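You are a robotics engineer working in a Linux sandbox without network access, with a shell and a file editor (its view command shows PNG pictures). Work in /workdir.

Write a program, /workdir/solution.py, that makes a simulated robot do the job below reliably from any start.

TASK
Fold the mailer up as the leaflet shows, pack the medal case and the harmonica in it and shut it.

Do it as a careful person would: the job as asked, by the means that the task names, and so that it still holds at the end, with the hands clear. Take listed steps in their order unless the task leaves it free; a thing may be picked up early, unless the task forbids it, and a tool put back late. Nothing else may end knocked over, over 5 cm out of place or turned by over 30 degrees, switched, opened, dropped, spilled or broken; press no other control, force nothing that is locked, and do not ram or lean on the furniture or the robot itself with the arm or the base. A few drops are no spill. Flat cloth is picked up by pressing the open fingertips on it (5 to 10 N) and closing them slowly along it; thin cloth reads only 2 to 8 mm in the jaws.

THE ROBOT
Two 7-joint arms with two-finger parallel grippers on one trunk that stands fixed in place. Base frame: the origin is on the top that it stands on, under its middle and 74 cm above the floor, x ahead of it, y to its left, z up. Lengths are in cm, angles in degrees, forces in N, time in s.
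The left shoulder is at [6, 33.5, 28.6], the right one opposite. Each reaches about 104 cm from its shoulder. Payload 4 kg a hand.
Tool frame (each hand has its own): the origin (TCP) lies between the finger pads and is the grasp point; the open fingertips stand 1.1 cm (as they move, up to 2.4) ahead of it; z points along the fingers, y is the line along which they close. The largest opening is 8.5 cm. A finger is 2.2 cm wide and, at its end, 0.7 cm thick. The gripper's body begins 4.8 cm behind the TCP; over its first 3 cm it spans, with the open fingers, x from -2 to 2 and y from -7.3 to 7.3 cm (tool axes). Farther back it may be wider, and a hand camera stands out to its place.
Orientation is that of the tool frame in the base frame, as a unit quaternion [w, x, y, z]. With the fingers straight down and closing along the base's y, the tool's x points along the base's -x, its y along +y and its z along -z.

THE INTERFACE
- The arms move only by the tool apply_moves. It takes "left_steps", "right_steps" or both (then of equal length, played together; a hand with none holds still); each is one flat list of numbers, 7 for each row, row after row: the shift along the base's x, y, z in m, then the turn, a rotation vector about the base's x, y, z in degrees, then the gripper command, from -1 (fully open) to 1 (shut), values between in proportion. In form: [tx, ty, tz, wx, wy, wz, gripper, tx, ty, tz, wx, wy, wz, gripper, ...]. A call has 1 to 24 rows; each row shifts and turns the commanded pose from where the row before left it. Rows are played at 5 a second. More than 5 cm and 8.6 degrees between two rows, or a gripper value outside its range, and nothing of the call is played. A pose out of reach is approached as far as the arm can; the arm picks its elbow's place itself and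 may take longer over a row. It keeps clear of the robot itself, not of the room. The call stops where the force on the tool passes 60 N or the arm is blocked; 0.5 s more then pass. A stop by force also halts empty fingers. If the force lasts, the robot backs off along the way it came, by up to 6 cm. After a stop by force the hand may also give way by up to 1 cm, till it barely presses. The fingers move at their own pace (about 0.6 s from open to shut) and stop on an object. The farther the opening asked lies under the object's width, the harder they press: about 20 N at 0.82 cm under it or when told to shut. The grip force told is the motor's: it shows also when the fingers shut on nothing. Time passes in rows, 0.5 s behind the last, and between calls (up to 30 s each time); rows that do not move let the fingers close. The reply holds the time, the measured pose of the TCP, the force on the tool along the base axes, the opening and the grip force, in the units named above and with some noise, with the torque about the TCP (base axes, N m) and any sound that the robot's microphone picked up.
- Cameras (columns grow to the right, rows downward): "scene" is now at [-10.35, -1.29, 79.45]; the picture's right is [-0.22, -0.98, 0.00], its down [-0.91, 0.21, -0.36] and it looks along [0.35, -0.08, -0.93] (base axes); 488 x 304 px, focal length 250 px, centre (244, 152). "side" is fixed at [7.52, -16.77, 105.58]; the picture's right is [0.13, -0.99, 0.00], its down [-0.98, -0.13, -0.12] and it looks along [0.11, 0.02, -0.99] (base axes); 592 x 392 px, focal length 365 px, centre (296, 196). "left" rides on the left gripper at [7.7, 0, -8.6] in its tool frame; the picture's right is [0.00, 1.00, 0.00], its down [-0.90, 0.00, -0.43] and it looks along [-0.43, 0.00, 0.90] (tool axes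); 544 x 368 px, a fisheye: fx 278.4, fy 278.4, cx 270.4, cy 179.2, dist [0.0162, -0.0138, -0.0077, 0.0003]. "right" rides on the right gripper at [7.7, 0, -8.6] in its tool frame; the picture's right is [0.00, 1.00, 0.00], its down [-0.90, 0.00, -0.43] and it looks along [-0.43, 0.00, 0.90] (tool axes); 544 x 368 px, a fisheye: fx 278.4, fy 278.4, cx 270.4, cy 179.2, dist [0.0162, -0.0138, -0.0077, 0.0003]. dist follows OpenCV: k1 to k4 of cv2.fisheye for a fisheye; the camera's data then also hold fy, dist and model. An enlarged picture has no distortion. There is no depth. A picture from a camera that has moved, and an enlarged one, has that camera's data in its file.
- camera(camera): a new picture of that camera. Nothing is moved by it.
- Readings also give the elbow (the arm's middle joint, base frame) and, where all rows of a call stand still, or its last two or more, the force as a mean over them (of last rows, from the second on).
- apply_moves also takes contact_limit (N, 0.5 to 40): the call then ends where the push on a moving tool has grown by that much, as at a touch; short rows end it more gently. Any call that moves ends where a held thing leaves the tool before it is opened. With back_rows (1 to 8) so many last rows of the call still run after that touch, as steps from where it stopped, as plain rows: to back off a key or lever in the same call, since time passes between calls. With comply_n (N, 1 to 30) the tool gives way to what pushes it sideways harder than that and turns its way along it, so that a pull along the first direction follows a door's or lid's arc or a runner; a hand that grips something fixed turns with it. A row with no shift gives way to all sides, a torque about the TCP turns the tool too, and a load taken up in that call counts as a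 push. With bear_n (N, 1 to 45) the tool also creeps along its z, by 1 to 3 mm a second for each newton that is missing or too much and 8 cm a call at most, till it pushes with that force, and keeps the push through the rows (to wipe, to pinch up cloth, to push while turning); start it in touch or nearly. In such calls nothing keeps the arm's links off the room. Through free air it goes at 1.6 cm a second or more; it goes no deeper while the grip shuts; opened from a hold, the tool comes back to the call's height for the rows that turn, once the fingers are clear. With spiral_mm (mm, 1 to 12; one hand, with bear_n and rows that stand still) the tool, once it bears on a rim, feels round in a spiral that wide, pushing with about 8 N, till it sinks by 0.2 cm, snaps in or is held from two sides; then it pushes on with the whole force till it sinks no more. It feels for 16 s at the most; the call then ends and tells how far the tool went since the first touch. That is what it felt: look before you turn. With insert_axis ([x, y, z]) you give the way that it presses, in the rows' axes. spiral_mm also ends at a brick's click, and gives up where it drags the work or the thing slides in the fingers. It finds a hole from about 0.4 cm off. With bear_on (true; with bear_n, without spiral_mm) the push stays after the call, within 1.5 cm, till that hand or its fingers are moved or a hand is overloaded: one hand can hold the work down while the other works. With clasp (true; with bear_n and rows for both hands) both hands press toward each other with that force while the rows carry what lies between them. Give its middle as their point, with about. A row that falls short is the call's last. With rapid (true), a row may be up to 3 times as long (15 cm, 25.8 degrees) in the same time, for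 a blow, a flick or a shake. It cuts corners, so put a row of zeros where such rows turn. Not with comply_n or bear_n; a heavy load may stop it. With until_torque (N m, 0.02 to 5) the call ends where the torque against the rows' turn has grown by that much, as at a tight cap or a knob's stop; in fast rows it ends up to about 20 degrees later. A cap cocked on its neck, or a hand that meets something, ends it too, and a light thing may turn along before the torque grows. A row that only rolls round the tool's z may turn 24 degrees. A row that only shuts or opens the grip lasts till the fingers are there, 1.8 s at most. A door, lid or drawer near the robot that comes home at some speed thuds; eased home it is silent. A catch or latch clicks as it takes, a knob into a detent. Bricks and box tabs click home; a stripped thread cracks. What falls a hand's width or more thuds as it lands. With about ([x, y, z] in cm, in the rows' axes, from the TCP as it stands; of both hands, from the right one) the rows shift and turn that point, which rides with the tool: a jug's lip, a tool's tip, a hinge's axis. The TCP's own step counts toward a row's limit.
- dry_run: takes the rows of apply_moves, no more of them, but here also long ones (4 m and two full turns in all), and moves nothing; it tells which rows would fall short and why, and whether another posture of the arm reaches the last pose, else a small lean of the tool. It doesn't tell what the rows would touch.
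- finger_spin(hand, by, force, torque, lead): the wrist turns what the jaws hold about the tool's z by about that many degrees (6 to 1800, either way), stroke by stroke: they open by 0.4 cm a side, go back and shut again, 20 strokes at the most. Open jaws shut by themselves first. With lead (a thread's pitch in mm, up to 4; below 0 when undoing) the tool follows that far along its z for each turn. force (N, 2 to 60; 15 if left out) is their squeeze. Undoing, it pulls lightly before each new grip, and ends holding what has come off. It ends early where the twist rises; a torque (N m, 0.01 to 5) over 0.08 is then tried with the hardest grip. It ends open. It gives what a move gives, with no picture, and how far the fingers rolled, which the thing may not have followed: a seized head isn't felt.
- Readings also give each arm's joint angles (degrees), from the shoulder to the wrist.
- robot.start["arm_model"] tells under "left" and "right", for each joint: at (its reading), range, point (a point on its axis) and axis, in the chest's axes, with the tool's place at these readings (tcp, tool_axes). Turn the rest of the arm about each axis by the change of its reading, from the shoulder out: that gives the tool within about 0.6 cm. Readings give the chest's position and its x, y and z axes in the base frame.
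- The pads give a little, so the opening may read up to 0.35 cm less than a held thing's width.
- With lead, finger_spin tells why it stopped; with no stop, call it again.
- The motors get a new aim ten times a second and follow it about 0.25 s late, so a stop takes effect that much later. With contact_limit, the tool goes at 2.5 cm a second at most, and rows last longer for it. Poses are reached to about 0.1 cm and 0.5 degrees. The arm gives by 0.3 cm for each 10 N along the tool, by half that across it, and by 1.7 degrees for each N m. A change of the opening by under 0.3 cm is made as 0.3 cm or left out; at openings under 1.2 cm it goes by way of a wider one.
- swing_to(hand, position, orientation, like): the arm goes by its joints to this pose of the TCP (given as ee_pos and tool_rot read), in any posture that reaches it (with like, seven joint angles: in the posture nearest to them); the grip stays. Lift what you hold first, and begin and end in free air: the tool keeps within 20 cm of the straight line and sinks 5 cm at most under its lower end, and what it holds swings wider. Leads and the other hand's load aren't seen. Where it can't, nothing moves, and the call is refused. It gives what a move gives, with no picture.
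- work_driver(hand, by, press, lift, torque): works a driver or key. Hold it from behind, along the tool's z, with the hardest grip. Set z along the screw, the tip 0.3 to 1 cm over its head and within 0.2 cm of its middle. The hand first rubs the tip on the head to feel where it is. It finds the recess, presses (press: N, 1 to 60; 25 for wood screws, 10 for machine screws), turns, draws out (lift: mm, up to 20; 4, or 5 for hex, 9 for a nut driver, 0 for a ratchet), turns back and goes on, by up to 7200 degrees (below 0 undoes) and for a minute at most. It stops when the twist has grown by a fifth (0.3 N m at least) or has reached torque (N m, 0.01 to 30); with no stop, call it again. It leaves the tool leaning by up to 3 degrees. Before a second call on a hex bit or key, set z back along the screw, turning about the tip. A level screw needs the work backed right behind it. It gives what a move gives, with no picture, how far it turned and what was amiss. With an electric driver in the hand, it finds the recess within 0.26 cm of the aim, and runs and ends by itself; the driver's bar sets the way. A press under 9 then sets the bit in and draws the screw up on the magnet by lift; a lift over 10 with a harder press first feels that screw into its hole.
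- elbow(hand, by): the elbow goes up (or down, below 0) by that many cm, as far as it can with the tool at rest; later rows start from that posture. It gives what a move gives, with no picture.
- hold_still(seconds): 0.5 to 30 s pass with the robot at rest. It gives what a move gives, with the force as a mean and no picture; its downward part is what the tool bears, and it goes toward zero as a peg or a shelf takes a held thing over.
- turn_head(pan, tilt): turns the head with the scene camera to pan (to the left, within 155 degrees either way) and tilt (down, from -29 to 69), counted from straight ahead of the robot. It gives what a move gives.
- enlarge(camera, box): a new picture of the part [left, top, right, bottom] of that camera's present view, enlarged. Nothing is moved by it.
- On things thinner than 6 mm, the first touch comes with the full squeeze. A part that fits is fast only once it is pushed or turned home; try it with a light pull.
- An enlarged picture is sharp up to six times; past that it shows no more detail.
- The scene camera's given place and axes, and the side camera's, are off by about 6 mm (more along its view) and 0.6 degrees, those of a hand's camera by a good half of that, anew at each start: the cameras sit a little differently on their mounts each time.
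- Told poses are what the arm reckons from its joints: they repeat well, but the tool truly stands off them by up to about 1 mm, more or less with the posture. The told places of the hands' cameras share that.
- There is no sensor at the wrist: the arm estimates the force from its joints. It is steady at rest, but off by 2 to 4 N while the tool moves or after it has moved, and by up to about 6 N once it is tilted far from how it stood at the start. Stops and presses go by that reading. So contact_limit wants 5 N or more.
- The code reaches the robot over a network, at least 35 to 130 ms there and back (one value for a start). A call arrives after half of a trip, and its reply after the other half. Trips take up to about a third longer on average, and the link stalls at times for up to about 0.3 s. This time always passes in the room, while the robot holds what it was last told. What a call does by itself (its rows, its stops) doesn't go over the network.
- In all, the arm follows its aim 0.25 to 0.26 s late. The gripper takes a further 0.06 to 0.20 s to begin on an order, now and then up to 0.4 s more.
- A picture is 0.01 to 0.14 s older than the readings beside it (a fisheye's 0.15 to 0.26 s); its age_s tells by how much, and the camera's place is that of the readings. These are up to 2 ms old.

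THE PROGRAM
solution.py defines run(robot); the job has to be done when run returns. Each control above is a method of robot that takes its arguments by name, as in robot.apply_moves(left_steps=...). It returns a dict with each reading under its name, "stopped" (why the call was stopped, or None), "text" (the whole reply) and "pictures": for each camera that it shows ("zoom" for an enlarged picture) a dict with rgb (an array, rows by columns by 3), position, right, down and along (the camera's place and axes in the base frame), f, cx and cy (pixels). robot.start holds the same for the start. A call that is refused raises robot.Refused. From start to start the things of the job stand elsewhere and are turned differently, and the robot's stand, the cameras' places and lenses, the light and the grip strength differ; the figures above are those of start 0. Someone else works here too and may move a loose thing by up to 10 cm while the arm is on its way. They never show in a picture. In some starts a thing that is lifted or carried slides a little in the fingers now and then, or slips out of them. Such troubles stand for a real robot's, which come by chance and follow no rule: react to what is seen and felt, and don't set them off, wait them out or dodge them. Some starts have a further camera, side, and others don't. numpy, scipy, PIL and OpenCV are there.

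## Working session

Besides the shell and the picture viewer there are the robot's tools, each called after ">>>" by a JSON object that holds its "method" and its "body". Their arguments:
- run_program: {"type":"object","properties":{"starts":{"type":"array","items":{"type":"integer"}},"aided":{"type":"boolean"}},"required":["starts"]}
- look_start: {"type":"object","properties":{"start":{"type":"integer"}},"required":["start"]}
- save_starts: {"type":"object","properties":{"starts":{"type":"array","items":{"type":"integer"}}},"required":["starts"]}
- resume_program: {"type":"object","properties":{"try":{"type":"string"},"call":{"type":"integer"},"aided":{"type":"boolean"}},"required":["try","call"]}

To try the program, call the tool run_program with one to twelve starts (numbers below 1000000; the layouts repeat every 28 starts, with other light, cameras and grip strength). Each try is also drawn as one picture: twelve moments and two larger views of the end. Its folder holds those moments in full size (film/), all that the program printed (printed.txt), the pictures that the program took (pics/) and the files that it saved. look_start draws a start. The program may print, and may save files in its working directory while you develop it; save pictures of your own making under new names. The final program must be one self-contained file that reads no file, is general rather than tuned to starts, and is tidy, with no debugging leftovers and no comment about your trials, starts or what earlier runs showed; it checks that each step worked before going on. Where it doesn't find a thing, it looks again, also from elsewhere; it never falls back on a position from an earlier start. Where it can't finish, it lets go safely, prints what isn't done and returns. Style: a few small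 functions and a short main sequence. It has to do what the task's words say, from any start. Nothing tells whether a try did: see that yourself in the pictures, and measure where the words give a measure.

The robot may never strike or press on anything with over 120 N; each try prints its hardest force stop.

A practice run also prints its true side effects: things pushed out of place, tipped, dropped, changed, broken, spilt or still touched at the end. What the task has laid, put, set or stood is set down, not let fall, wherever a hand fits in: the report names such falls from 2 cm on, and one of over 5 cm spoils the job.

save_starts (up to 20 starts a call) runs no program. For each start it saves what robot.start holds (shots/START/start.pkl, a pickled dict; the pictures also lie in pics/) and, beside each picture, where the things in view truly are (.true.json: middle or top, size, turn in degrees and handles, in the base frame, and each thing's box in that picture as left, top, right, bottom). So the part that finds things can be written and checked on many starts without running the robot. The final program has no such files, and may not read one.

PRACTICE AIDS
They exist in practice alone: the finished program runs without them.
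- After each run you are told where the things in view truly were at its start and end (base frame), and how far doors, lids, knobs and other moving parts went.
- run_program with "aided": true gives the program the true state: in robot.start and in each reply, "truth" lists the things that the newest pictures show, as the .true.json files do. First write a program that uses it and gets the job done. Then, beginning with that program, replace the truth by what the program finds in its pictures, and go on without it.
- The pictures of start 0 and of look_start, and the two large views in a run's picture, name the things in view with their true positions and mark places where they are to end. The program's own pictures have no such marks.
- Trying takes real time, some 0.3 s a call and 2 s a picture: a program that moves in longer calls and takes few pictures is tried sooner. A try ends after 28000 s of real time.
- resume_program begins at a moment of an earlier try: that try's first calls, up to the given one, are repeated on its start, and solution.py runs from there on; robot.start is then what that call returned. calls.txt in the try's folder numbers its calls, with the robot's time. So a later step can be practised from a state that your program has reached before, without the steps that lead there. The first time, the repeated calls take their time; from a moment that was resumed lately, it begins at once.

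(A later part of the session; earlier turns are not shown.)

```bash
cd /workdir; grep -c "least=1.6" solution.py; dev/sm 12 170
```

```text
0
== 112_start56
CAL err(-0.05,0.12,0.1) 
#490 t1166 close_box D=92 TF=88
DONE 1165.9 cpu 135.4
== 112_start59
CAL err(0.04,0.07,0.3) 
#136 t306 EYE! stand_lid_up x1 (1.4,-7.1,9.1) err(0.28,0.00,0.1) back=42/38
#141 t322 EYE! drag_to x1 (1.4,-7.1,9.2) err(0.28,0.00,0.2) back=42/38
  ! RETRY the lid cannot be lifted
CAL err(0.11,0.09,-0.8) 
#403 t1021 EYE! hold_wall x1 (21.6,-2.6,-14.8) err(0.17,0.22,0.2)
#406 t1026 EYE! build_side x1 (21.6,-2.4,-14.8) err(0.24,0.38,0.2)
#418 t1070 EYE! build_side x1 (21.6,-2.5,-14.6) err(0.20,0.22,0.4) left back ear=98/93
#419 t1070 EYE! build_side x1 (21.6,-2.4,-14.6) err(0.20,0.27,0.4)
#431 t1114 EYE! build_side x1 (21.6,-2.5,-14.5) err(0.24,0.23,0.5) left front ear=95/90
#444 t1152 EYE! build_side x1 (21.6,-2.6,-14.3) err(0.30,0.21,0.7) left inner=29/24
#445 t1152 EYE! build_side x1 (21.6,-2.6,-14.3) err(0.30,0.22,0.7)
#615 t1511 EYE! close_box x2 (21.8,0.4,0.6) err(-0.26,0.32,-0.4) lid=108/92
#618 t1524 close_box D=92 TF=88
DONE 1523.5 cpu 220.8
== 112_start65
CAL err(0.06,-0.01,-0.2) 
  ! RETRY the lid cannot be lifted
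CAL err(0.10,0.02,0.2) 
#351 t=835 r[30.7, -11.5, 8.5] F[-5, 3, 0] g0.0 j-57,92,-82,128,51,41,146 sw87 e28,-69,28
#432 t1024 EYE! hold_wall x1 (21.7,-2.8,-14.5) err(0.30,0.06,0.5)
#435 t1028 EYE! build_side x1 (21.7,-2.8,-14.4) err(0.30,0.00,0.6)
#512 t1220 EYE! build_sides x1 (21.7,-2.8,-14.8) err(0.32,0.03,0.2)
#520 t1238 EYE! build_sides x1 (21.6,-0.1,0.0) err(0.38,0.03,0.0)
#533 t1256 EYE! lower_into x1 (21.6,-0.1,0.0) err(0.38,0.03,0.0)
#549 t1290 EYE! put_in x1 (21.6,-0.1,0.0) err(0.38,0.03,0.0)
#551 t1290 EYE! put_in x1 (21.6,-0.1,0.0) err(0.38,0.03,0.0)
#564 t1307 EYE! lower_into x1 (21.6,-0.1,0.0) err(0.38,0.03,0.0)
#579 t1337 EYE! put_in x1 (21.6,-0.1,0.0) err(0.38,0.03,0.0)
#581 t1337 EYE! put_in x1 (21.6,-0.1,0.0) err(0.38,0.03,0.0)
#583 t1337 EYE! hold_down x1 (21.6,-0.1,0.0) err(0.38,0.03,0.0)
#589 t1356 EYE! hold_down x1 (21.6,-0.1,0.0) err(0.38,0.03,0.0)
#592 t1362 EYE! hold_wall x1 (21.3,0.1,0.6) err(0.31,-0.05,-0.4)
#648 t1520 close_box D=92 RDW=102 TF=88
DONE 1520.2 cpu 209.2
== 112_start66
  ! dry right [ 1.8 24.6  1.4] would fall short: row 15, 16 (row 15: the arm would meet the robot's body; short by 1.1 cm and 1.0 degrees; no
  ! dry right [ 1.8 24.6  1.4] would fall short: row 15, 16 (row 15: the arm would meet the robot's body; short by 1.1 cm and 1.0 degrees; no
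  ! dry right [ 1.8 24.6  1.3] would fall short: row 15, 16 (row 15: the arm would meet the robot's body; short by 1.3 cm and 1.0 degrees; no
  ! dry right [ 1.8 24.6  1.2] would fall short: row 15, 16 (row 15: the arm would meet the robot's body; short by 1.4 cm and 1.0 degrees; no
  ! dry right [ 1.8 24.6  1.2] would fall short: row 18, 19 (row 18: the arm would meet the robot's body; short by 1.6 cm and 2.0 degrees; no
Trouble: there is no way to put the harmonica aside ['run', 'do_job', 'g', 'packing_grip', 'parking_plan']
== 112_start67
#36 t79 SEES right False meda (10.7,16.7,144) err(-0.46,0.97,-4.0) z1.1 tilt2
  ! RETRY the medal case is not put aside
Trouble: there is no way to put the harmonica aside ['run', 'do_job', 'g', 'packing_grip', 'parking_plan']
== 112_start68
  ! RETRY the medal case is not put aside
CAL err(0.05,0.00,0.2) 
#489 t1126 EYE! close_box x2 (22.3,0.6,4.9) err(-0.11,0.51,-0.1) lid=109/92
#492 t1137 close_box D=92 TF=88 harm=(20.1,-0.5,3.2,-84.0,0)
DONE 1136.9 cpu 138.6
== 112_start69
#1 t=1 l[53.8, -7.3, 35.1] F[0, 0, 0] g8.5 j39,56,-14,6,14,118,139 sw27 e33,11,52 r[39.8, -57.5, 37.7] F[1, 0, -1] g8.5 j-20,14,22,76,-5,91,-139 sw-7 e16,-37,69 left hand
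CAL err(0.11,-0.04,-0.4) 
  ! RETRY the lid cannot be lifted
CAL err(0.07,-0.01,0.2) 
  ! RETRY the blank cannot be taken by its front wall
#451 t1126 EYE! hold_wall x1 (21.6,-2.7,-14.9) err(0.25,0.15,0.1)
#454 t1132 EYE! build_side x1 (21.7,-2.7,-14.9) err(0.29,0.15,0.1)
#531 t1326 EYE! build_sides x1 (21.8,-2.7,-15.2) err(0.29,0.05,-0.2)
#552 t1357 SEES scene False meda (2.4,65.2,-6) err(0.41,-0.08,-0.1) z1.0 tilt0
  ! RETRY the medal case is not packed
#641 t1527 EYE! hold_wall x1 (21.7,0.1,0.0) err(0.29,-0.05,0.0)
#695 t1684 close_box FW=89 D=92 TF=88
DONE 1684.0 cpu 229.0
== 112_start70
CAL err(0.14,0.14,0.1) 
#139 t300 EYE! stand_lid_up x1 (1.2,-6.5,8.6) err(0.27,0.22,-0.4) back=39/37
  ! RETRY the lid cannot be lifted
CAL err(0.16,0.09,-0.1) 
#270 t642 EYE! bring_by_front_wall x1 (22.9,3.1,14.8) err(0.29,0.07,-0.2) back=58/53 lid=-2/2 front=45/46
#272 t642 EYE! hold_down x1 (22.9,3.1,14.8) err(0.26,0.11,-0.2) back=58/53 lid=-2/2
#403 t1016 EYE! hold_wall x1 (21.5,-2.7,-14.7) err(0.20,0.21,0.3)
#406 t1021 EYE! build_side x1 (21.5,-2.6,-14.6) err(0.24,0.15,0.4)
#418 t1067 EYE! build_side x1 (21.6,-2.5,-13.9) err(0.28,0.18,0.1) left back ear=96/91
#419 t1067 EYE! build_side x1 (21.6,-2.5,-14.1) err(0.28,0.18,-0.1)
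#432 t1111 EYE! build_side x1 (21.6,-2.5,-14.2) err(0.18,0.21,-0.2)
#444 t1150 EYE! build_side x1 (21.5,-2.7,-14.5) err(0.21,0.19,0.5) left inner=24/22
#445 t1150 EYE! build_side x1 (21.5,-2.7,-14.5) err(0.21,0.19,0.5)
#463 t=1186 l[23.3, 5.6, 6.7] F[-1, -1, 8] g2.1 j50,22,-19,133,36,25,94 sw8 e17,21,68 stopped in row 3 (left hand): FORCE at 68 N ; the
#464 t=1188 l[23.3, 5.5, 6.7] F[0, 0, 10] g2.5 j50,23,-19,132,37,25,93 sw9 e17,21,68 stopped in row 6 (left hand): FORCE at 70 N ; the
#465 t=1190 l[23.3, 5.4, 6.7] F[-2, -1, 9] g2.1 j49,23,-20,132,38,25,93 sw9 e17,21,68 stopped in row 6 (left hand): FORCE at 73 N ; the
#466 t=1191 l[23.3, 5.5, 6.7] F[-1, 0, 7] g1.1 j49,23,-21,132,38,26,92 sw9 e17,21,68 stopped in row 6 (left hand): FORCE at 72 N ; the
#467 t=1193 l[23.3, 5.4, 6.7] F[1, 0, 3] g0.0 j47,23,-22,133,38,25,93 sw10 e17,22,67 stopped in row 6 (left hand): FORCE at 72 N ; the
#468 t=1194 l[23.3, 5.4, 6.7] F[-2, 3, 9] g0.0 j48,22,-21,134,40,24,91 sw9 e17,22,68 stopped in row 6 (left hand): FORCE at 69 N ; the
#469 t=1196 l[23.2, 5.3, 6.7] F[-1, 1, 10] g0.0 j48,22,-22,134,41,23,90 sw9 e17,22,68 stopped in row 6 (left hand): FORCE at 74 N ; the
#470 t=1198 l[23.1, 5.2, 6.7] F[-2, 1, 8] g0.0 j48,22,-22,134,42,23,89 sw10 e17,22,68 stopped in row 6 (left hand): FORCE at 67 N ; the
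#471 t=1200 l[22.9, 5.2, 6.7] F[-2, 1, 12] g0.0 j48,22,-22,135,43,22,88 sw10 e17,22,68 stopped in row 6 (left hand): FORCE at 68 N ; the
#472 t=1201 l[22.8, 5.2, 6.6] F[-1, 1, 13] g1.8 j46,22,-23,135,43,22,88 sw10 e17,22,68 stopped in row 6 (left hand): FORCE at 67 N ; the
  ! RETRY the left side's tabs do not click home
#477 t=1213 l[23.7, 6.2, 6.6] F[-1, 0, 9] g0.2 j44,23,-25,133,43,27,88 sw11 e18,22,67 stopped in row 10 (left hand): FORCE at 68 N ; th
#478 t=1215 l[23.7, 6.3, 6.7] F[0, 3, 7] g0.3 j44,23,-26,133,43,26,89 sw11 e18,22,67 stopped in row 6 (left hand): FORCE at 70 N ; the
#479 t=1217 l[23.7, 6.1, 6.7] F[-2, 2, 9] g0.0 j44,23,-26,134,44,26,87 sw11 e18,22,67 stopped in row 6 (left hand): FORCE at 73 N ; the
#480 t=1218 l[23.7, 6.0, 6.7] F[0, 1, 8] g0.0 j44,23,-26,134,45,26,86 sw11 e18,22,67 stopped in row 6 (left hand): FORCE at 74 N ; the
#481 t=1220 l[23.7, 6.0, 6.7] F[0, 1, 8] g0.0 j44,23,-26,134,45,26,86 sw12 e18,22,67 stopped in row 6 (left hand): FORCE at 72 N ; the
#482 t=1221 l[23.6, 5.9, 6.7] F[0, 1, 10] g0.0 j43,23,-27,133,45,26,86 sw12 e18,22,67 stopped in row 5 (left hand): FORCE at 72 N ; the
#483 t=1223 l[23.5, 5.9, 6.5] F[-1, 2, 11] g1.5 j43,24,-27,133,45,27,86 sw12 e19,22,67 stopped in row 6 (left hand): FORCE at 66 N ; the
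  ! RETRY the left side's tabs do not click home
#488 t=1236 l[23.6, 6.0, 6.7] F[-1, 0, 9] g0.1 j40,24,-30,133,46,27,86 sw13 e19,23,67 stopped in row 10 (left hand): FORCE at 72 N ; th
#489 t=1238 l[23.6, 5.9, 6.6] F[0, 2, 6] g0.9 j41,24,-30,134,47,26,85 sw13 e19,22,67 stopped in row 6 (left hand): FORCE at 68 N ; the
#490 t=1239 l[23.7, 5.9, 6.6] F[-2, 1, 7] g0.0 j41,24,-30,134,47,26,85 sw13 e19,23,67 stopped in row 6 (left hand): FORCE at 66 N ; the
#491 t=1241 l[23.6, 5.9, 6.7] F[-2, 0, 10] g0.0 j41,24,-29,134,48,26,84 sw13 e19,23,67 stopped in row 6 (left hand): FORCE at 73 N ; the
#492 t=1242 l[23.5, 5.8, 6.7] F[0, 2, 9] g0.0 j40,24,-30,134,48,26,84 sw13 e19,23,67 stopped in row 5 (left hand): FORCE at 66 N ; the
#493 t=1244 l[23.4, 5.7, 6.7] F[0, 1, 9] g0.0 j41,24,-30,134,48,26,83 sw13 e19,23,67 stopped in row 5 (left hand): FORCE at 68 N ; the
#494 t=1246 l[23.4, 5.8, 6.3] F[-2, 4, 15] g2.0 j41,24,-30,134,49,26,82 sw13 e19,22,67 stopped in row 6 (left hand): FORCE at 66 N ; the
Trouble: the left side's tabs do not click home ['run', 'do_job', 'g', 'build_sides', 'g', 'build_side', 'tries']
== 112_start75
CAL err(0.08,0.05,-0.2) 
#240 t588 EYE! hold_wall x1 (21.6,-2.8,-15.0) err(0.07,0.26,0.0)
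#243 t592 EYE! build_side x1 (21.6,-2.8,-15.1) err(0.08,0.26,-0.1)
#320 t785 EYE! build_sides x1 (21.7,-2.6,-14.9) err(0.17,0.26,0.1)
#342 t=825 r[25.2, -40.4, 17.0] F[-2, -1, -1] g3.9 j-10,10,17,123,-5,64,7 sw-3 e13,-35,70 heard: thud stopped in row 13 (right hand): the held thing left the tool; the co
#349 t834 SEES scene False meda (27.9,-43.0,92) err(2.35,-1.68,-53.5) z1.0 tilt0
  ! RETRY the medal case is not packed
#433 t985 EYE! hold_down x1 (21.7,0.0,-0.9) err(0.14,0.25,0.1)
#436 t992 EYE! hold_wall x1 (21.4,0.2,0.0) err(0.13,0.29,0.0)
#490 t1143 close_box D=92 RDW=101 TF=88 harm=(19.7,-0.2,3.2,-88.0,0)
DONE 1143.2 cpu 143.6
== 112_start76
  ! RETRY the medal case is not put aside
#77 t135 SEES left False harm (20.7,32.2,32) err(1.66,0.46,-1.0) z1.0 tilt0
#79 t136 SEES left False harm (20.7,32.2,32) err(1.66,0.46,-1.0) z1.0 tilt0
#104 t182 SEES left False harm (20.6,32.1,32) err(1.60,0.40,-1.0) z1.0 tilt0
#106 t184 SEES left False harm (20.6,32.1,32) err(1.60,0.40,-1.0) z1.0 tilt0
  ! RETRY the harmonica is not put aside
#130 t229 SEES left False harm (20.6,32.1,32) err(1.60,0.40,-1.0) z1.0 tilt0
#132 t230 SEES left False harm (20.6,32.1,32) err(1.60,0.40,-1.0) z1.0 tilt0
  ! RETRY the harmonica is not put aside
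#156 t275 SEES left False harm (20.6,32.1,32) err(1.60,0.40,-1.0) z1.0 tilt0
#158 t277 SEES left False harm (20.6,32.1,32) err(1.60,0.40,-1.0) z1.0 tilt0
  ! RETRY the harmonica is not put aside
#183 t322 SEES left False harm (20.6,32.1,32) err(1.60,0.40,-1.0) z1.0 tilt0
#185 t323 SEES left False harm (20.6,32.1,32) err(1.60,0.40,-1.0) z1.0 tilt0
  ! RETRY the harmonica is not put aside
#209 t367 SEES left False harm (20.6,32.1,32) err(1.60,0.40,-0.5) z1.0 tilt0
#211 t369 SEES left False harm (20.6,32.1,32) err(1.60,0.40,-0.5) z1.0 tilt0
Trouble: the harmonica is not put aside ['run', 'do_job', 'g', 'packing_grip', 'tries']
== 112_start81
Trouble: there is no way to put the medal case aside ['run', 'do_job', 'g', 'packing_grip', 'parking_plan']
== 112_start83
CAL err(0.07,0.05,-0.4) 
  ! stretch left 24.2
#122 t=270 l[24.0, 38.2, 12.0] F[-1, 0, 2] g8.5 j-64,75,-112,134,51,95,-2 sw95 e22,70,40
#369 t=924 r[22.4, -31.1, 17.1] F[0, -1, -1] g4.0 j17,9,11,126,0,67,39 sw-2 e13,-31,70 heard: thud stopped in row 6 (right hand): the held thing left the tool; the comman
#376 t934 SEES scene False meda (28.1,-42.5,90) err(6.16,-11.46,49.0) z1.0 tilt0
  ! RETRY the medal case is not packed
#538 t1281 EYE! close_box x2 (21.7,0.4,0.1) err(0.28,0.49,0.1) lid=108/92
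#541 t1292 close_box D=92 TF=88
DONE 1292.5 cpu 158.4
```

```bash
cd /workdir && ls dev && wc -l dev/*.py && cat dev/mk && ls runs | tail -15
```

```text
cam.py
chk
core.py
data.py
e1.py
e10.py
e11.py
e2.py
e3.py
e4.py
e5.py
e6.py
e7.py
e8.py
e9.py
ed.py
eye.py
eye0.py
fin.py
geo.py
h.py
ip.py
it.py
items.py
kin.py
lg
lid.py
ls
main.py
mk
model.py
mont
ortho.py
pk.py
r.py
see.py
sm
steps.py
sv.py
t.py
vt.py
x.py
xlib.py
xp.py
y.py
z.py
    11 dev/cam.py
   316 dev/core.py
     9 dev/data.py
    20 dev/e1.py
    45 dev/e10.py
    19 dev/e11.py
    20 dev/e2.py
    32 dev/e3.py
    47 dev/e4.py
    31 dev/e5.py
    18 dev/e6.py
    41 dev/e7.py
    20 dev/e8.py
    36 dev/e9.py
     4 dev/ed.py
   133 dev/eye.py
    25 dev/eye0.py
    18 dev/fin.py
    48 dev/geo.py
    47 dev/h.py
    20 dev/ip.py
    11 dev/it.py
   133 dev/items.py
    28 dev/kin.py
    78 dev/lid.py
   173 dev/main.py
    53 dev/model.py
    17 dev/ortho.py
    21 dev/pk.py
    82 dev/r.py
   195 dev/see.py
   272 dev/steps.py
    15 dev/sv.py
    21 dev/t.py
    27 dev/vt.py
     1 dev/x.py
    92 dev/xlib.py
     1 dev/xp.py
    17 dev/y.py
    11 dev/z.py
  2208 total
#!/bin/sh
cd /workdir/dev; f=""; for a in "$@"; do f="$f $a.py"; done; cat core.py h.py $f > /workdir/solution.py
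109_start9
110_start47
111_start47
112_start56
112_start59
112_start65
112_start66
112_start67
112_start68
112_start69
112_start70
112_start75
112_start76
112_start81
112_start83
```

```bash
cd /workdir && cat dev/core.py dev/model.py dev/see.py
```

```text
import itertools

import cv2
import numpy as np
from scipy import ndimage
from scipy.spatial.distance import cdist
from scipy.spatial.transform import Rotation

SIDE = {"left": 1, "right": -1}
OTHER = {"left": "right", "right": "left"}
UP = np.array([0.0, 0.0, 1.0])
OPEN, OVER_LID = 8.5, 26
ASIDE_POSTURE = [-73, 8, 5, 99, 0, 73, 98]
HALF_U, WALL, LID, TUCK, LONG, CARD = 5.65, 6.27, 10.96, 5.66, 22.9, 0.3
SIZE = {"medal case": (8.8, 5.2, 1.9), "harmonica": (10.2, 2.7, 1.9)}


class Trouble(Exception):
    pass


def tries(failure, count=3):
    """For a loop that breaks off once its step has worked."""
    yield from range(count)
    raise Trouble(failure)


def vec(*a):
    return np.array(a, float)


def turned_by(*degrees):
    return cv2.Rodrigues(np.radians(vec(*degrees)))[0]


def spin(deg):
    return turned_by(0, 0, deg)


def polar(r, deg):
    return r * np.cos(np.radians(deg)), r * np.sin(np.radians(deg))


def wrap(deg):
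    return (deg + 180) % 360 - 180


def azimuth(way):
    return np.degrees(np.arctan2(way[1], way[0]))


def aim(camera, lean_x=0.0, lean_y=0.0):
    """Fingers down, the camera toward that azimuth, the wrist leaning toward x and y."""
    return turned_by(-lean_y, lean_x, 0) @ spin(camera) * (1, -1, -1)


def tips_ahead(gap):
    return 2.4 - 5.715 * (1 - np.sqrt(1 - ((max(gap, 0) / 2 - 0.62) / 5.715) ** 2))


def shoulder(hand):
    return vec(6, 33.5 * SIDE[hand], 28.6)


def bearing(hand, tip):
    return azimuth(tip - shoulder(hand))


def roll(hand, pose):
    """The camera's azimuth, counted from straight away from the shoulder; the wrist's range ends near 180."""
    tip, rot, _ = pose
    return wrap(azimuth((rot[0, 0] - rot[1, 1], rot[1, 0] + rot[0, 1])) - bearing(hand, tip))


def stretch(hand, tip, rot):
    return np.linalg.norm(tip - 33.0 * rot[:, 2] - shoulder(hand))


def easy(hand, tip, rot):
    """Whether the elbow need neither fold too tightly nor pass over the shoulder."""
    return stretch(hand, tip, rot) > 26.5 and stretch(hand, tip - 42 * UP, rot) > 37


def unfolded(hand, pose, yaw=0.0, least=0):
    """The pose, tipped toward that azimuth just so far that the arm takes it easily."""
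    tip, rot, gap = pose
    axis = np.cross(spin(yaw)[:, 0], rot[:, 2])
    for deg in range(least, 40):
        tipped = turned_by(*deg * axis / np.linalg.norm(axis)) @ rot
        if easy(hand, tip, tipped):
            break
    return tip + UP * 1.1 * abs(tipped[2, 0]), tipped, gap


def raised(pose, by):
    return pose[0] + by * UP, *pose[1:]


class Frame:
    """A place on the table; side -1 mirrors it, so that one path serves both hands."""

    def __init__(self, x, y, yaw, side=1):
        self.x, self.y, self.yaw, self.side = float(x), float(y), float(yaw), side

    def of(self, hand):
        return Frame(self.x, self.y, self.yaw, SIDE[hand])

    def at(self, u, v, z=0.0):
        return vec(self.x, self.y, 0) + spin(self.yaw) @ vec(u, v * self.side, z)

    def beyond(self, u, v, turn=0.0):
        return Frame(*self.at(u, v)[:2], wrap(self.yaw + turn * self.side), self.side)

    def pose(self, u, v, z, camera, lean_u=0.0, lean_v=0.0, gap=0.0):
        return self.at(u, v, z), spin(self.yaw) @ aim(camera * self.side, lean_u, lean_v * self.side), gap

    def near(self, other, cm, deg=180):
        return np.hypot(self.x - other.x, self.y - other.y) < cm and abs(wrap(self.yaw - other.yaw)) <= deg


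def aside(hand, camera=-20):
    return Frame(0, 0, 0).of(hand).pose(14, 68, 22, camera)


def chain(a, b, radius, count=9):
    """Balls in a row, each as its middle and its radius."""
    return [(*middle, radius) for middle in np.linspace(a, b, count)]


def trunk_balls():
    balls = chain((0, 0, 0), (0, 0, 11), 5.2) + chain((-4, 0, 12), (-4, 0, 60), 3.5, 16)
    for hand in SIDE:
        balls += chain(shoulder(hand) * (1, 1, 0), shoulder(hand), 4.8) + [(*shoulder(hand), 8.5)]
    return balls


def hand_balls(pose, laden=False):
    """Balls that cover the hand and what it carries; the first is the wrist."""
    tip, rot, gap = pose
    pairs = [(0, gap / 2 + 0.3, 2.2, 1.2), (0, gap / 2 + 1.5, 5, 1.8), (0, 5.2, 8.7, 2.1), (5, 2.5, 19, 2.4)]
    singles = [(0, 0, 33, 4.6), (0, 0, 25, 4.6), (0, 0, 17, 4.3), (0, 0, 10, 3.8), (7.5, 0, 12.4, 2.6), (-3.2, 0, 12.4, 2.6)]
    balls = np.array(singles + pairs + [(x, -y, back, r) for x, y, back, r in pairs] + chain((-4, 0, 0.5), (4, 0, 0.5), 1.9, 3 * laden))
    return np.column_stack([tip + balls[:, :3] * (1, 1, -1) @ rot.T, balls[:, 3]])


def clearance(hand, pose, obstacles, laden=False):
    """How far the hand and the forearm stay from the table and from these balls."""
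    balls = hand_balls(pose, laden)
    wrist = balls[0, :3] + 15 * UP
    balls = np.vstack([balls, chain(wrist, 0.4 * wrist + 0.6 * (shoulder(hand) + 15 * UP), 5, 4)])
    gaps = cdist(balls[:, :3], obstacles[:, :3]) - balls[:, 3:] - obstacles[:, 3]
    return min(gaps.min(), (balls[:, 2] - balls[:, 3])[balls[:, 3] > 2].min())


def corner(hand, pose):
    """The pose as seven numbers that can be blended: place, roll, lean toward x and y, and opening."""
    back = -pose[1][:, 2]
    lean = polar(np.degrees(np.arccos(min(back[2], 1))), azimuth(back))
    return vec(*pose[0], roll(hand, pose), *lean, pose[2])


def way_through(hand, *corners):
    """Short steps through free air, each tipped away from the shoulder where it must be."""
    poses = []
    for a, b in zip(corners, corners[1:]):
        count = int(max(np.linalg.norm((b - a)[:3]) / 4, np.linalg.norm((b - a)[3:6]) / 7.5)) + 1
        poses += [(c[:3], aim(bearing(hand, c[:3]) + c[3], c[4], c[5]), c[6]) for c in np.linspace(a, b, count + 1)[1:]]
    return [p if easy(hand, *p[:2]) else unfolded(hand, p, bearing(hand, p[0])) for p in poses]


def route(hand, start, goal, height, slant, bend):
    """Legs that lead up to that height (along the fingers, with slant), round the arm's base and the post, and down."""
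    first, last = (corner(hand, (tip + max(height - tip[2], 0) * (-rot[:, 2] if slant else UP), rot, gap)) for tip, rot, gap in (start, goal))
    low, high = sorted((float(first[1]), float(last[1])))
    bends = [(bend[0], bend[1] * SIDE[hand])] * (low < 36 * SIDE[hand] < high) + [(min(bend[0], 23), 0)] * (low < -8 and high > 8)
    bends = sorted(bends, key=lambda place: abs(place[1] - first[1])) or [(first + last)[:2] / 2]
    rolls = np.linspace(first[3], last[3], len(bends) + 2)[1:]
    middles = [vec(*place, height if len(bends) > 1 else min(first[2], last[2]), turn, 0, 0, last[6]) for place, turn in zip(bends, rolls)]
    legs = [way_through(hand, corner(hand, start), first, middles[0])] + [way_through(hand, a, b) for a, b in zip(middles, middles[1:])]
    return legs + [way_through(hand, middles[-1], last, corner(hand, goal))[:-1] + [goal]]


class Arms:
    """Moves the hands along lists of poses: (middle of the fingertips, orientation, opening)."""

    def __init__(self, robot):
        self.robot, self.now = robot, robot.start
        self.gap = {h: robot.start[h + "_finger_gap"] for h in SIDE}
        self.sent, self.heard = {}, ""
        self.scenery, self.room = [], 30

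    def call(self, name, **args):
        reply = getattr(self.robot, name)(**args)
        if "left_ee_pos" in reply:
            self.now = reply
        self.heard += reply["text"]
        return reply

    def tcp(self, hand):
        w, x, y, z = self.now[hand + "_tool_rot"]
        return vec(*self.now[hand + "_ee_pos"]), Rotation.from_quat([x, y, z, w]).as_matrix()

    def pose(self, hand, shift=(0, 0, 0), gap=None):
        place, rot = self.tcp(hand)
        gap = self.gap[hand] if gap is None else gap
        return place + tips_ahead(gap) * rot[:, 2] + shift, rot, gap

    def opening(self, hand):
        return self.now[hand + "_finger_gap"]

    def laden(self, hand):
        return self.opening(hand) > max(1.8, self.gap[hand] + 0.6)

    def balls(self, hand):
        own, elbow = hand_balls(self.pose(hand, gap=self.opening(hand))), self.now[hand + "_elbow"]
        return [*own, *chain(own[0, :3], elbow, 5), *chain(elbow, shoulder(hand), 6)]

    def obstacles(self, hand):
        return np.array(trunk_balls() + self.balls(OTHER[hand]) + self.scenery)

    def rows(self, paths, step, turn, go_on):
        last = {h: self.sent[h] if go_on and h in self.sent else self.tcp(h) for h in paths}
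        gaps, rows = dict(self.gap), {h: [] for h in paths}
        for poses in zip(*paths.values()):
            legs = {}
            for hand, (tip, rot, gap) in zip(paths, poses):
                place = tip - tips_ahead(gap) * rot[:, 2]
                legs[hand] = (place - last[hand][0], Rotation.from_matrix(rot @ last[hand][1].T).as_rotvec(degrees=True), gap)
                last[hand] = place, rot
            n = int(max(max(np.linalg.norm(d) / step, np.linalg.norm(w) / turn) for d, w, _ in legs.values())) + 1
            for hand, (d, w, gap) in legs.items():
                grips = np.clip(1 - 2 * np.linspace(gaps[hand], gap, n + 1)[1:] / OPEN, -1, 1)
                rows[hand] += [[*d / n / 100, *w / n, g] for g in grips]
                gaps[hand] = gap
        return rows, last

    def move(self, paths, step=3.5, turn=8.0, go_on=False, **options):
        """True if the whole way was gone. With go_on it starts from the last aim, not from where the hand was pushed."""
        rows, last = self.rows(paths, step, turn, go_on)
        self.sent = {}
        for first in range(0, len(next(iter(rows.values()))), 24):
            part = {h: r[first:first + 24] for h, r in rows.items()}
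            reply = self.call("apply_moves", **{h + "_steps": np.ravel(r).tolist() for h, r in part.items()}, **options)
            self.gap.update({h: OPEN * (1 - r[-1][6]) / 2 for h, r in part.items()})
            if reply["stopped"] or "out of reach" in reply["text"]:
                return False
        if "bear_n" not in options:
            self.sent = last
        return True

    def go(self, hand, *poses, **options):
        return self.move({hand: poses}, **options)

    def insist(self, hand, *poses, go_on=True, **options):
        """Go on where card that slides between the pads is taken for a lost thing."""
        for _ in range(5):
            done = self.go(hand, *poses, go_on=go_on, **options)
            if "left the tool" not in str(self.now["stopped"]):
                break
        return done

    def wait(self, seconds):
        self.call("hold_still", seconds=seconds)

    def press(self, hand, force):
        self.go(hand, *[self.pose(hand)] * 6, bear_n=force, bear_on=True)

    def glide(self, hand, *poses):
        way = way_through(hand, *[corner(hand, p) for p in (self.pose(hand), *poses)])
        return self.go(hand, *way[:-1], poses[-1], step=4.8, turn=8.5)

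    def best_route(self, hand, pose, height):
        """The least crowded of the routes that cross at that height or higher."""
        obstacles, laden, best = self.obstacles(hand), self.laden(hand), (np.inf, None)
        bends = (min(24, self.room - 3) if laden else 24, 38), (29, 38), (25, 25)
        for rank, (higher, slant, bend) in enumerate(itertools.product((0, 6, 13), (False, True), bends)):
            if rank / 10 < best[0]:
                legs = route(hand, self.pose(hand), pose, height + higher, slant, bend)
                cost = rank / 10 + sum(max(0, 2 - clearance(hand, p, obstacles, laden)) ** 2 for leg in legs for p in leg)
                best = min(best, (cost, legs), key=lambda choice: choice[0])
        return best[1]

    def can_reach(self, hand, pose):
        way = [p for leg in self.best_route(hand, raised(pose, 4), 9) for p in leg]
        rows, _ = self.rows({hand: way[::-len(way) // 22][::-1] + [pose]}, 400, 720, False)
        return "would fall short: row" not in self.call("dry_run", **{hand + "_steps": np.ravel(rows[hand]).tolist()})["text"]

    def reach(self, hand, pose, height):
        """Go to the pose through free air, higher up if that fails; False if the hand has lost its load."""
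        laden = self.laden(hand)
        for attempt in tries(f"the way of the {hand} hand is blocked"):
            legs = self.best_route(hand, pose, height + 7 * attempt)
            for leg in legs:
                if not self.go(hand, *leg, step=4.8, turn=8.5) or leg is legs[-1]:
                    break
                self.call("elbow", hand=hand, by=40)
            if laden:
                self.wait(0.5)
            if laden > self.laden(hand) or np.linalg.norm(self.pose(hand)[0] - pose[0]) < 1.2:
                return laden <= self.laden(hand)

    def swing_aside(self, hand):
        tip, rot, _ = raised(aside(hand), 16)
        x, y, z, w = Rotation.from_matrix(rot).as_quat()
        self.call("swing_to", hand=hand, position=tip.tolist(), orientation=[w, x, y, z], like=ASIDE_POSTURE)
        self.sent = {}

    def lift(self, hand, by=1.5):
        self.insist(hand, self.pose(hand, by * UP), go_on=False)

    def rest(self, hand, height=12):
        self.reach(hand, (*aside(hand)[:2], self.gap[hand]), height)

    def hold(self, hand, pose, height, force=30):
        self.reach(hand, raised(pose, 0.5), height)
        self.press(hand, force)


def mirrored(half):
    return [*half, *[(u, -v) for u, v in half[::-1]]]


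def blank():
    """Each panel's parent, crease (a point on it and the way that the panel lies from it) and outline, all laid flat."""
    panels = {
        "floor": (None, (0, 0), (1, 0), mirrored([(-5.65, 9.33), (5.65, 9.33)])),
        "front": ("floor", (-5.65, 0), (-1, 0), mirrored([(-5.65, 9), (-11.92, 9)])),
        "back": ("floor", (5.65, 0), (1, 0), mirrored([(5.65, 9), (11.93, 9)])),
        "lid": ("back", (11.93, 0), (1, 0), mirrored([(11.93, 8.3), (22.89, 8.3)])),
        "tuck": ("lid", (22.89, 0), (1, 0), mirrored([(22.89, 7.7), (26.8, 7.5), (27.95, 6.95), (28.5, 5.7)])),
    }
    ear = [(6, 9), (6, 14.1), (10.2, 14.1), (11.6, 11.7), (11.6, 9)]
    sides = {
        "front ear": ("front", 9, [(-u, v) for u, v in ear]),
        "back ear": ("back", 9, ear),
        "outer": ("floor", 9.33, [(-5.65, 9.33), (-5.65, 15.63), (5.65, 15.63), (5.65, 9.33)]),
        "top": ("outer", 15.63, [(-5.5, 15.63), (-5.5, 16.31), (5.5, 16.31), (5.5, 15.63)]),
        "inner": ("top", 16.31, [(-5.35, 16.31), (-4.95, 22.3), (4.95, 22.3), (5.35, 16.31)]),
        "wing": ("lid", 8.2, [(12, 8.2), (12.7, 10.1), (14.2, 11.8), (16.8, 13.45), (20.2, 13.45), (22.1, 8.2)]),
    }
    for side, sign in SIDE.items():
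        for name, (parent, crease, outline) in sides.items():
            parent = parent if parent in panels else f"{side} {parent}"
            panels[f"{side} {name}"] = parent, (0, sign * crease), (0, sign), [(u, sign * v) for u, v in outline]
    return panels


PANELS = blank()
RIMS = {"front": [1], "tuck": [3], **{f"{side} {end} ear": [2, 3] for side in SIDE for end in ("front", "back")}}


def folded(box, angles):
    """The corners and the normal of every panel in the base frame, with the creases at these angles."""
    placed, panels = {None: (spin(box.yaw), box.at(0, 0, CARD / 2))}, {}
    for name, (parent, point, way, outline) in PANELS.items():
        turn = turned_by(*angles.get(name, 0) * vec(way[1], -way[0], 0))
        rot, place = placed[parent]
        rot, place = placed[name] = rot @ turn, place + rot @ (vec(*point, 0) - turn @ vec(*point, 0))
        panels[name] = np.array(outline) @ rot[:, :2].T + place, rot[:, 2]
    return panels


def mailer_balls(state):
    """Small balls along the edges of the mailer's panels and across them."""
    balls = []
    for corners, _ in folded(frame_of(state), state).values():
        if corners[:, 2].max() > 1:
            balls += [ball for a, b in itertools.combinations(corners, 2) for ball in chain(a, b, 0.3, int(np.linalg.norm(a - b) / 2.5) + 2)]
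    return balls


AXES = "right", "down", "along"


def project(picture, points):
    """The columns and rows of these points in a plain or a fisheye picture."""
    x, y, z = ((points - picture["position"]) @ picture[axis] for axis in AXES)
    aslant = np.hypot(x, y) + 1e-9
    angle = np.minimum(np.arctan2(aslant, z), 1.5)
    if picture.get("model") == "fisheye":
        spread = angle * np.polyval([*picture["dist"][::-1], 1], angle ** 2) / aslant
    else:
        spread = np.tan(angle) / aslant
    columns = picture["cx"] - 0.5 + picture["f"] * spread * x
    rows = picture["cy"] - 0.5 + picture.get("fy", picture["f"]) * spread * y
    return columns.astype(np.float32), rows.astype(np.float32)


def shadow(camera, points):
    """Where the camera sees these points against the table."""
    return camera[:2] + (points[:, :2] - camera[:2]) / np.maximum(1 - points[:, 2:] / camera[2], 0.3)


def ramp(value, low, high):
    return np.clip((value - low) / (high - low), 0, 1).astype(np.float32)


class Plan:
    """A picture redrawn as it falls on the table's plane, with its colours told against the table's own."""

    def __init__(self, picture, xs, ys, cell):
        self.camera, self.corner, self.cell = picture["position"], vec(xs[0], ys[0]), cell
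        self.x, self.y = np.meshgrid(np.arange(*xs, cell), np.arange(*ys, cell), indexing="ij")
        points = np.dstack([self.x, self.y, 0 * self.x])
        rgb = cv2.remap(picture["rgb"], *project(picture, points), cv2.INTER_LINEAR)
        rays = (points - self.camera) / np.linalg.norm(points - self.camera, axis=2, keepdims=True)
        self.hidden = np.zeros(self.x.shape, bool)
        for *middle, radius in picture["robot"]:
            way = middle - self.camera
            if way @ way > (radius + 3.5) ** 2:
                self.hidden |= rays @ way > np.sqrt(way @ way - (radius + 0.6) ** 2)
        self.seen = rgb.any(axis=2) & ~self.hidden
        r, g, b = np.log(rgb + 4.0).transpose(2, 0, 1)
        self.grain = self.blur(abs(g - self.blur(g, 2.5)), 2.5)
        tone, lit = np.dstack([r - g, b - g, g]), self.seen & (g > 4) & (self.x < 36)
        lit[0, 0] = True
        smooth = tone[lit & (self.grain <= np.median(self.grain[lit]))]
        table = np.percentile(smooth, 15, axis=0, method="lower")
        for _ in range(3):
            table = np.percentile(smooth[abs(smooth[:, 1] - table[1]) < 0.04], 50, axis=0, method="lower")
        self.red, self.blue, self.light = (tone - table).transpose(2, 0, 1)

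    def blur(self, values, width):
        return cv2.blur(values * 1.0, [int(width / self.cell) | 1] * 2)

    def tidy(self, values, how, width=1.0):
        return cv2.morphologyEx(values, how, np.ones([int(width / self.cell) | 1] * 2))

    def table(self):
        """The smooth stretches of the table's colour that reach to the robot's foot."""
        plain = self.seen & (self.grain < 0.035) & (np.hypot(self.blur(self.red, 1.5), self.blur(self.blue, 1.5)) < 0.035)
        parts, _ = ndimage.label(self.tidy(plain * 1.0, cv2.MORPH_OPEN, 2))
        return (parts > 0) & np.isin(parts, parts[(abs(self.x - 7) < 11) & (abs(self.y) < 40)])

    def card(self):
        """The votes for blue faces and for cut edges, which show as thin lines; what the faces enclose counts as hidden."""
        blueness = self.blue - self.red
        amount, sure = np.exp(self.light) * (np.exp(self.blue) - np.exp(self.red)), blueness > 0.6
        share = ramp(amount * self.blur(sure, 1) / (self.blur(amount * sure, 1) + 1e-6), 0.1, 0.9)
        lines, solid = self.tidy(blueness, cv2.MORPH_BLACKHAT), self.tidy(sure * 1.0, cv2.MORPH_CLOSE) > 0
        self.seen &= solid | ~ndimage.binary_fill_holes(solid | self.hidden)
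        faces = self.votes(np.maximum(share, self.blur(sure, 1) > 0.99))
        return np.dstack([faces, self.seen * (2 * ramp(lines, 0.1, 0.5) - 0.2)]).astype(np.float32)

    def item(self, name, dull):
        """The votes for the case's dark red, or for the harmonica's wooden comb and its metal, which may be dull with the table's image."""
        reddish, warm = ramp(self.red, 0.08, 0.3), ramp(self.blue, -0.03, -0.15)
        if name == "medal case":
            share = reddish * (1 - warm) * ramp(self.red, 0.85, 0.65)
        else:
            dark = 0.7 * ramp(self.tidy(self.light, cv2.MORPH_BLACKHAT, 6), 0.08, 0.22) if dull else ramp(self.light, -0.9, -1.2)
            metal = np.maximum(ramp(self.blue, 0.03, 0.1), dark) * ramp(self.blue - self.red, 0.6, 0.4) * (1 - reddish)
            share = np.maximum(self.tidy(metal, cv2.MORPH_OPEN), reddish * warm * ramp(self.light, -0.2, -0.4))
        return self.votes(self.tidy(share, cv2.MORPH_CLOSE))[..., None]

    def votes(self, share):
        """1 for, -1 against, and next to nothing where the place is hidden."""
        return np.where(self.seen, 2 * share - 1, -0.02).astype(np.float32)

    def paint(self, shapes):
        """A mask of these convex shapes, where the camera sees them."""
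        mask = np.zeros(self.x.shape, np.uint8)
        for corners in shapes:
            sixteenths = np.round(16 * (shadow(self.camera, corners) - self.corner)[:, ::-1] / self.cell).astype(np.int32)
            cv2.fillConvexPoly(mask, cv2.convexHull(sixteenths), 250, cv2.LINE_AA, 4)
        return cv2.erode(mask, None) / np.float32(250)


def frame_of(state):
    return Frame(state["x"], state["y"], wrap(state["yaw"]))


def mailer_mask(plan, state):
    """Where the mailer's blue faces should be seen, and where the cut edges of what stands up."""
    box, faces, rims = frame_of(state), [], []
    for name, (corners, normal) in folded(box, state).items():
        corners = box.at(0, 0) + (corners - box.at(0, 0)) * state["size"]
        half = normal * np.sign(normal @ (plan.camera - corners[0])) * CARD / 2
        faces.append(corners + half)
        if name in RIMS and abs(normal[2]) < 0.7 and state.get(name.split()[0] + " outer", 0) < 45 and state.get("lid", 0) < 45:
            rims += [np.vstack([corners[i:i + 2] + 1.3 * half, corners[i:i + 2] - 1.3 * half]) for i in RIMS[name]]
    return np.dstack([plan.paint(faces), plan.paint(rims)])


def search(plan, votes, mask_of, state, yaws):
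    """The best of all places in the plan at these turns, with its score."""
    best = -np.inf, state
    for yaw in yaws:
        mask = mask_of(plan, {**state, "yaw": yaw})
        left, top, width, height = cv2.boundingRect(mask.any(axis=2).astype(np.uint8))
        room = cv2.copyMakeBorder(votes, *[20] * 4, cv2.BORDER_CONSTANT, value=0)
        _, score, _, (column, row) = cv2.minMaxLoc(cv2.matchTemplate(room, mask[top:top + height, left:left + width], cv2.TM_CCORR))
        if score > best[0]:
            best = score, {**state, "x": state["x"] + (row - 20 - top) * plan.cell, "y": state["y"] + (column - 20 - left) * plan.cell, "yaw": yaw}
    return best


def climb(score, state, moves):
    """Try one change after the other, in ever smaller steps, while the score grows."""
    best = score(state)
    for size in (1, 0.5, 0.25, 0.12, 0.06):
        for _ in range(8):
            before = best
            for move, sign in itertools.product(moves, (1, -1)):
                trial = {**state, **{name: state[name] + sign * size * by for name, by in move.items()}}
                if (value := score(trial)) > best:
                    best, state = value, trial
            if best == before:
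                break
    return state


def window(camera, state, margin, creases=()):
    """The bounds in x and in y within which the camera sees the mailer, whatever the angles of these creases."""
    states = [state] + [{**state, name: angle} for name in creases for angle in np.linspace(*creases[name], 3)]
    spots = shadow(camera, np.vstack([corners for s in states for corners, _ in folded(frame_of(s), s).values()]))
    return np.column_stack([spots.min(axis=0) - margin, spots.max(axis=0) + margin])


def fit_mailer(picture, state, spread, creases=(), size=False):
    """The mailer's place, and each crease's angle within its range, that explain the picture best; and how well they do."""
    rough = Plan(picture, *window(picture["position"], state, 22), 0.5)
    for turns in np.arange(-spread, spread + 1, 3), (-3, -1.5, 0, 1.5, 3):
        _, state = search(rough, rough.card() * np.float32((1, 0)), mailer_mask, state, np.add(turns, state["yaw"]))
    plan = Plan(picture, *window(picture["position"], state, 4, creases), 0.1)
    votes, moves = plan.card(), [{"x": 0.6}, {"y": 0.6}, {"yaw": 2}] + [{"size": 0.01}] * size
    tied = [{"x": 0.6, "front": -5.5, "back": 1.6}, {"back": 3, "lid": -4.2}]

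    def score(trial):
        return np.vdot(votes, mailer_mask(plan, trial))

    for _ in range(2):
        state = climb(score, state, moves)
        for name in creases:
            state = max(({**state, name: angle} for angle in np.arange(*creases[name], 3)), key=score)
    state = climb(score, state, moves + [{name: 3} for name in creases] + [move for move in tied if {*move} <= {*creases, "x"}])
    mask = mailer_mask(plan, state)[..., 0] * plan.seen
    return state, np.vdot(votes[..., 0], mask) / (mask.sum() + 1)


def item_mask(plan, state):
    """The item's outline counts for it, and a band round it against it."""
    def block(margin):
        length, width, height = SIZE[state["name"]]
        corners = itertools.product((-length / 2 - margin, length / 2 + margin), (-width / 2 - margin, width / 2 + margin), (0.2, height - 0.2))
        return plan.paint([np.array([frame_of(state).at(u, v, z + state["z"]) for u, v, z in corners])])

    inside, band = block(-0.1), block(1.6) - block(-0.1)
    return (inside / (inside.sum() + 1) - band / (band.sum() + 1))[..., None] / 2


def fit_item(picture, name, xs, ys, z=0.0, dull=False):
    """The best place for the item within these bounds, and a score that is 1 for a plain sight of it."""
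    rough, state = Plan(picture, xs, ys, 0.4), {"name": name, "x": np.mean(xs), "y": np.mean(ys), "z": z}
    _, state = search(rough, rough.item(name, dull), item_mask, state, range(0, 180, 10))
    plan = Plan(picture, state["x"] + vec(-14, 14), state["y"] + vec(-14, 14), 0.12)
    votes = plan.item(name, dull)

    def score(trial):
        return np.vdot(votes, item_mask(plan, trial))

    state = climb(score, state, [{"x": 1}, {"y": 1}, {"yaw": 8}])
    mask = item_mask(plan, state)
    return frame_of(state), 2 * min(np.vdot(votes, mask.clip(0, 1)), np.vdot(votes, mask.clip(-1, 0)))
```

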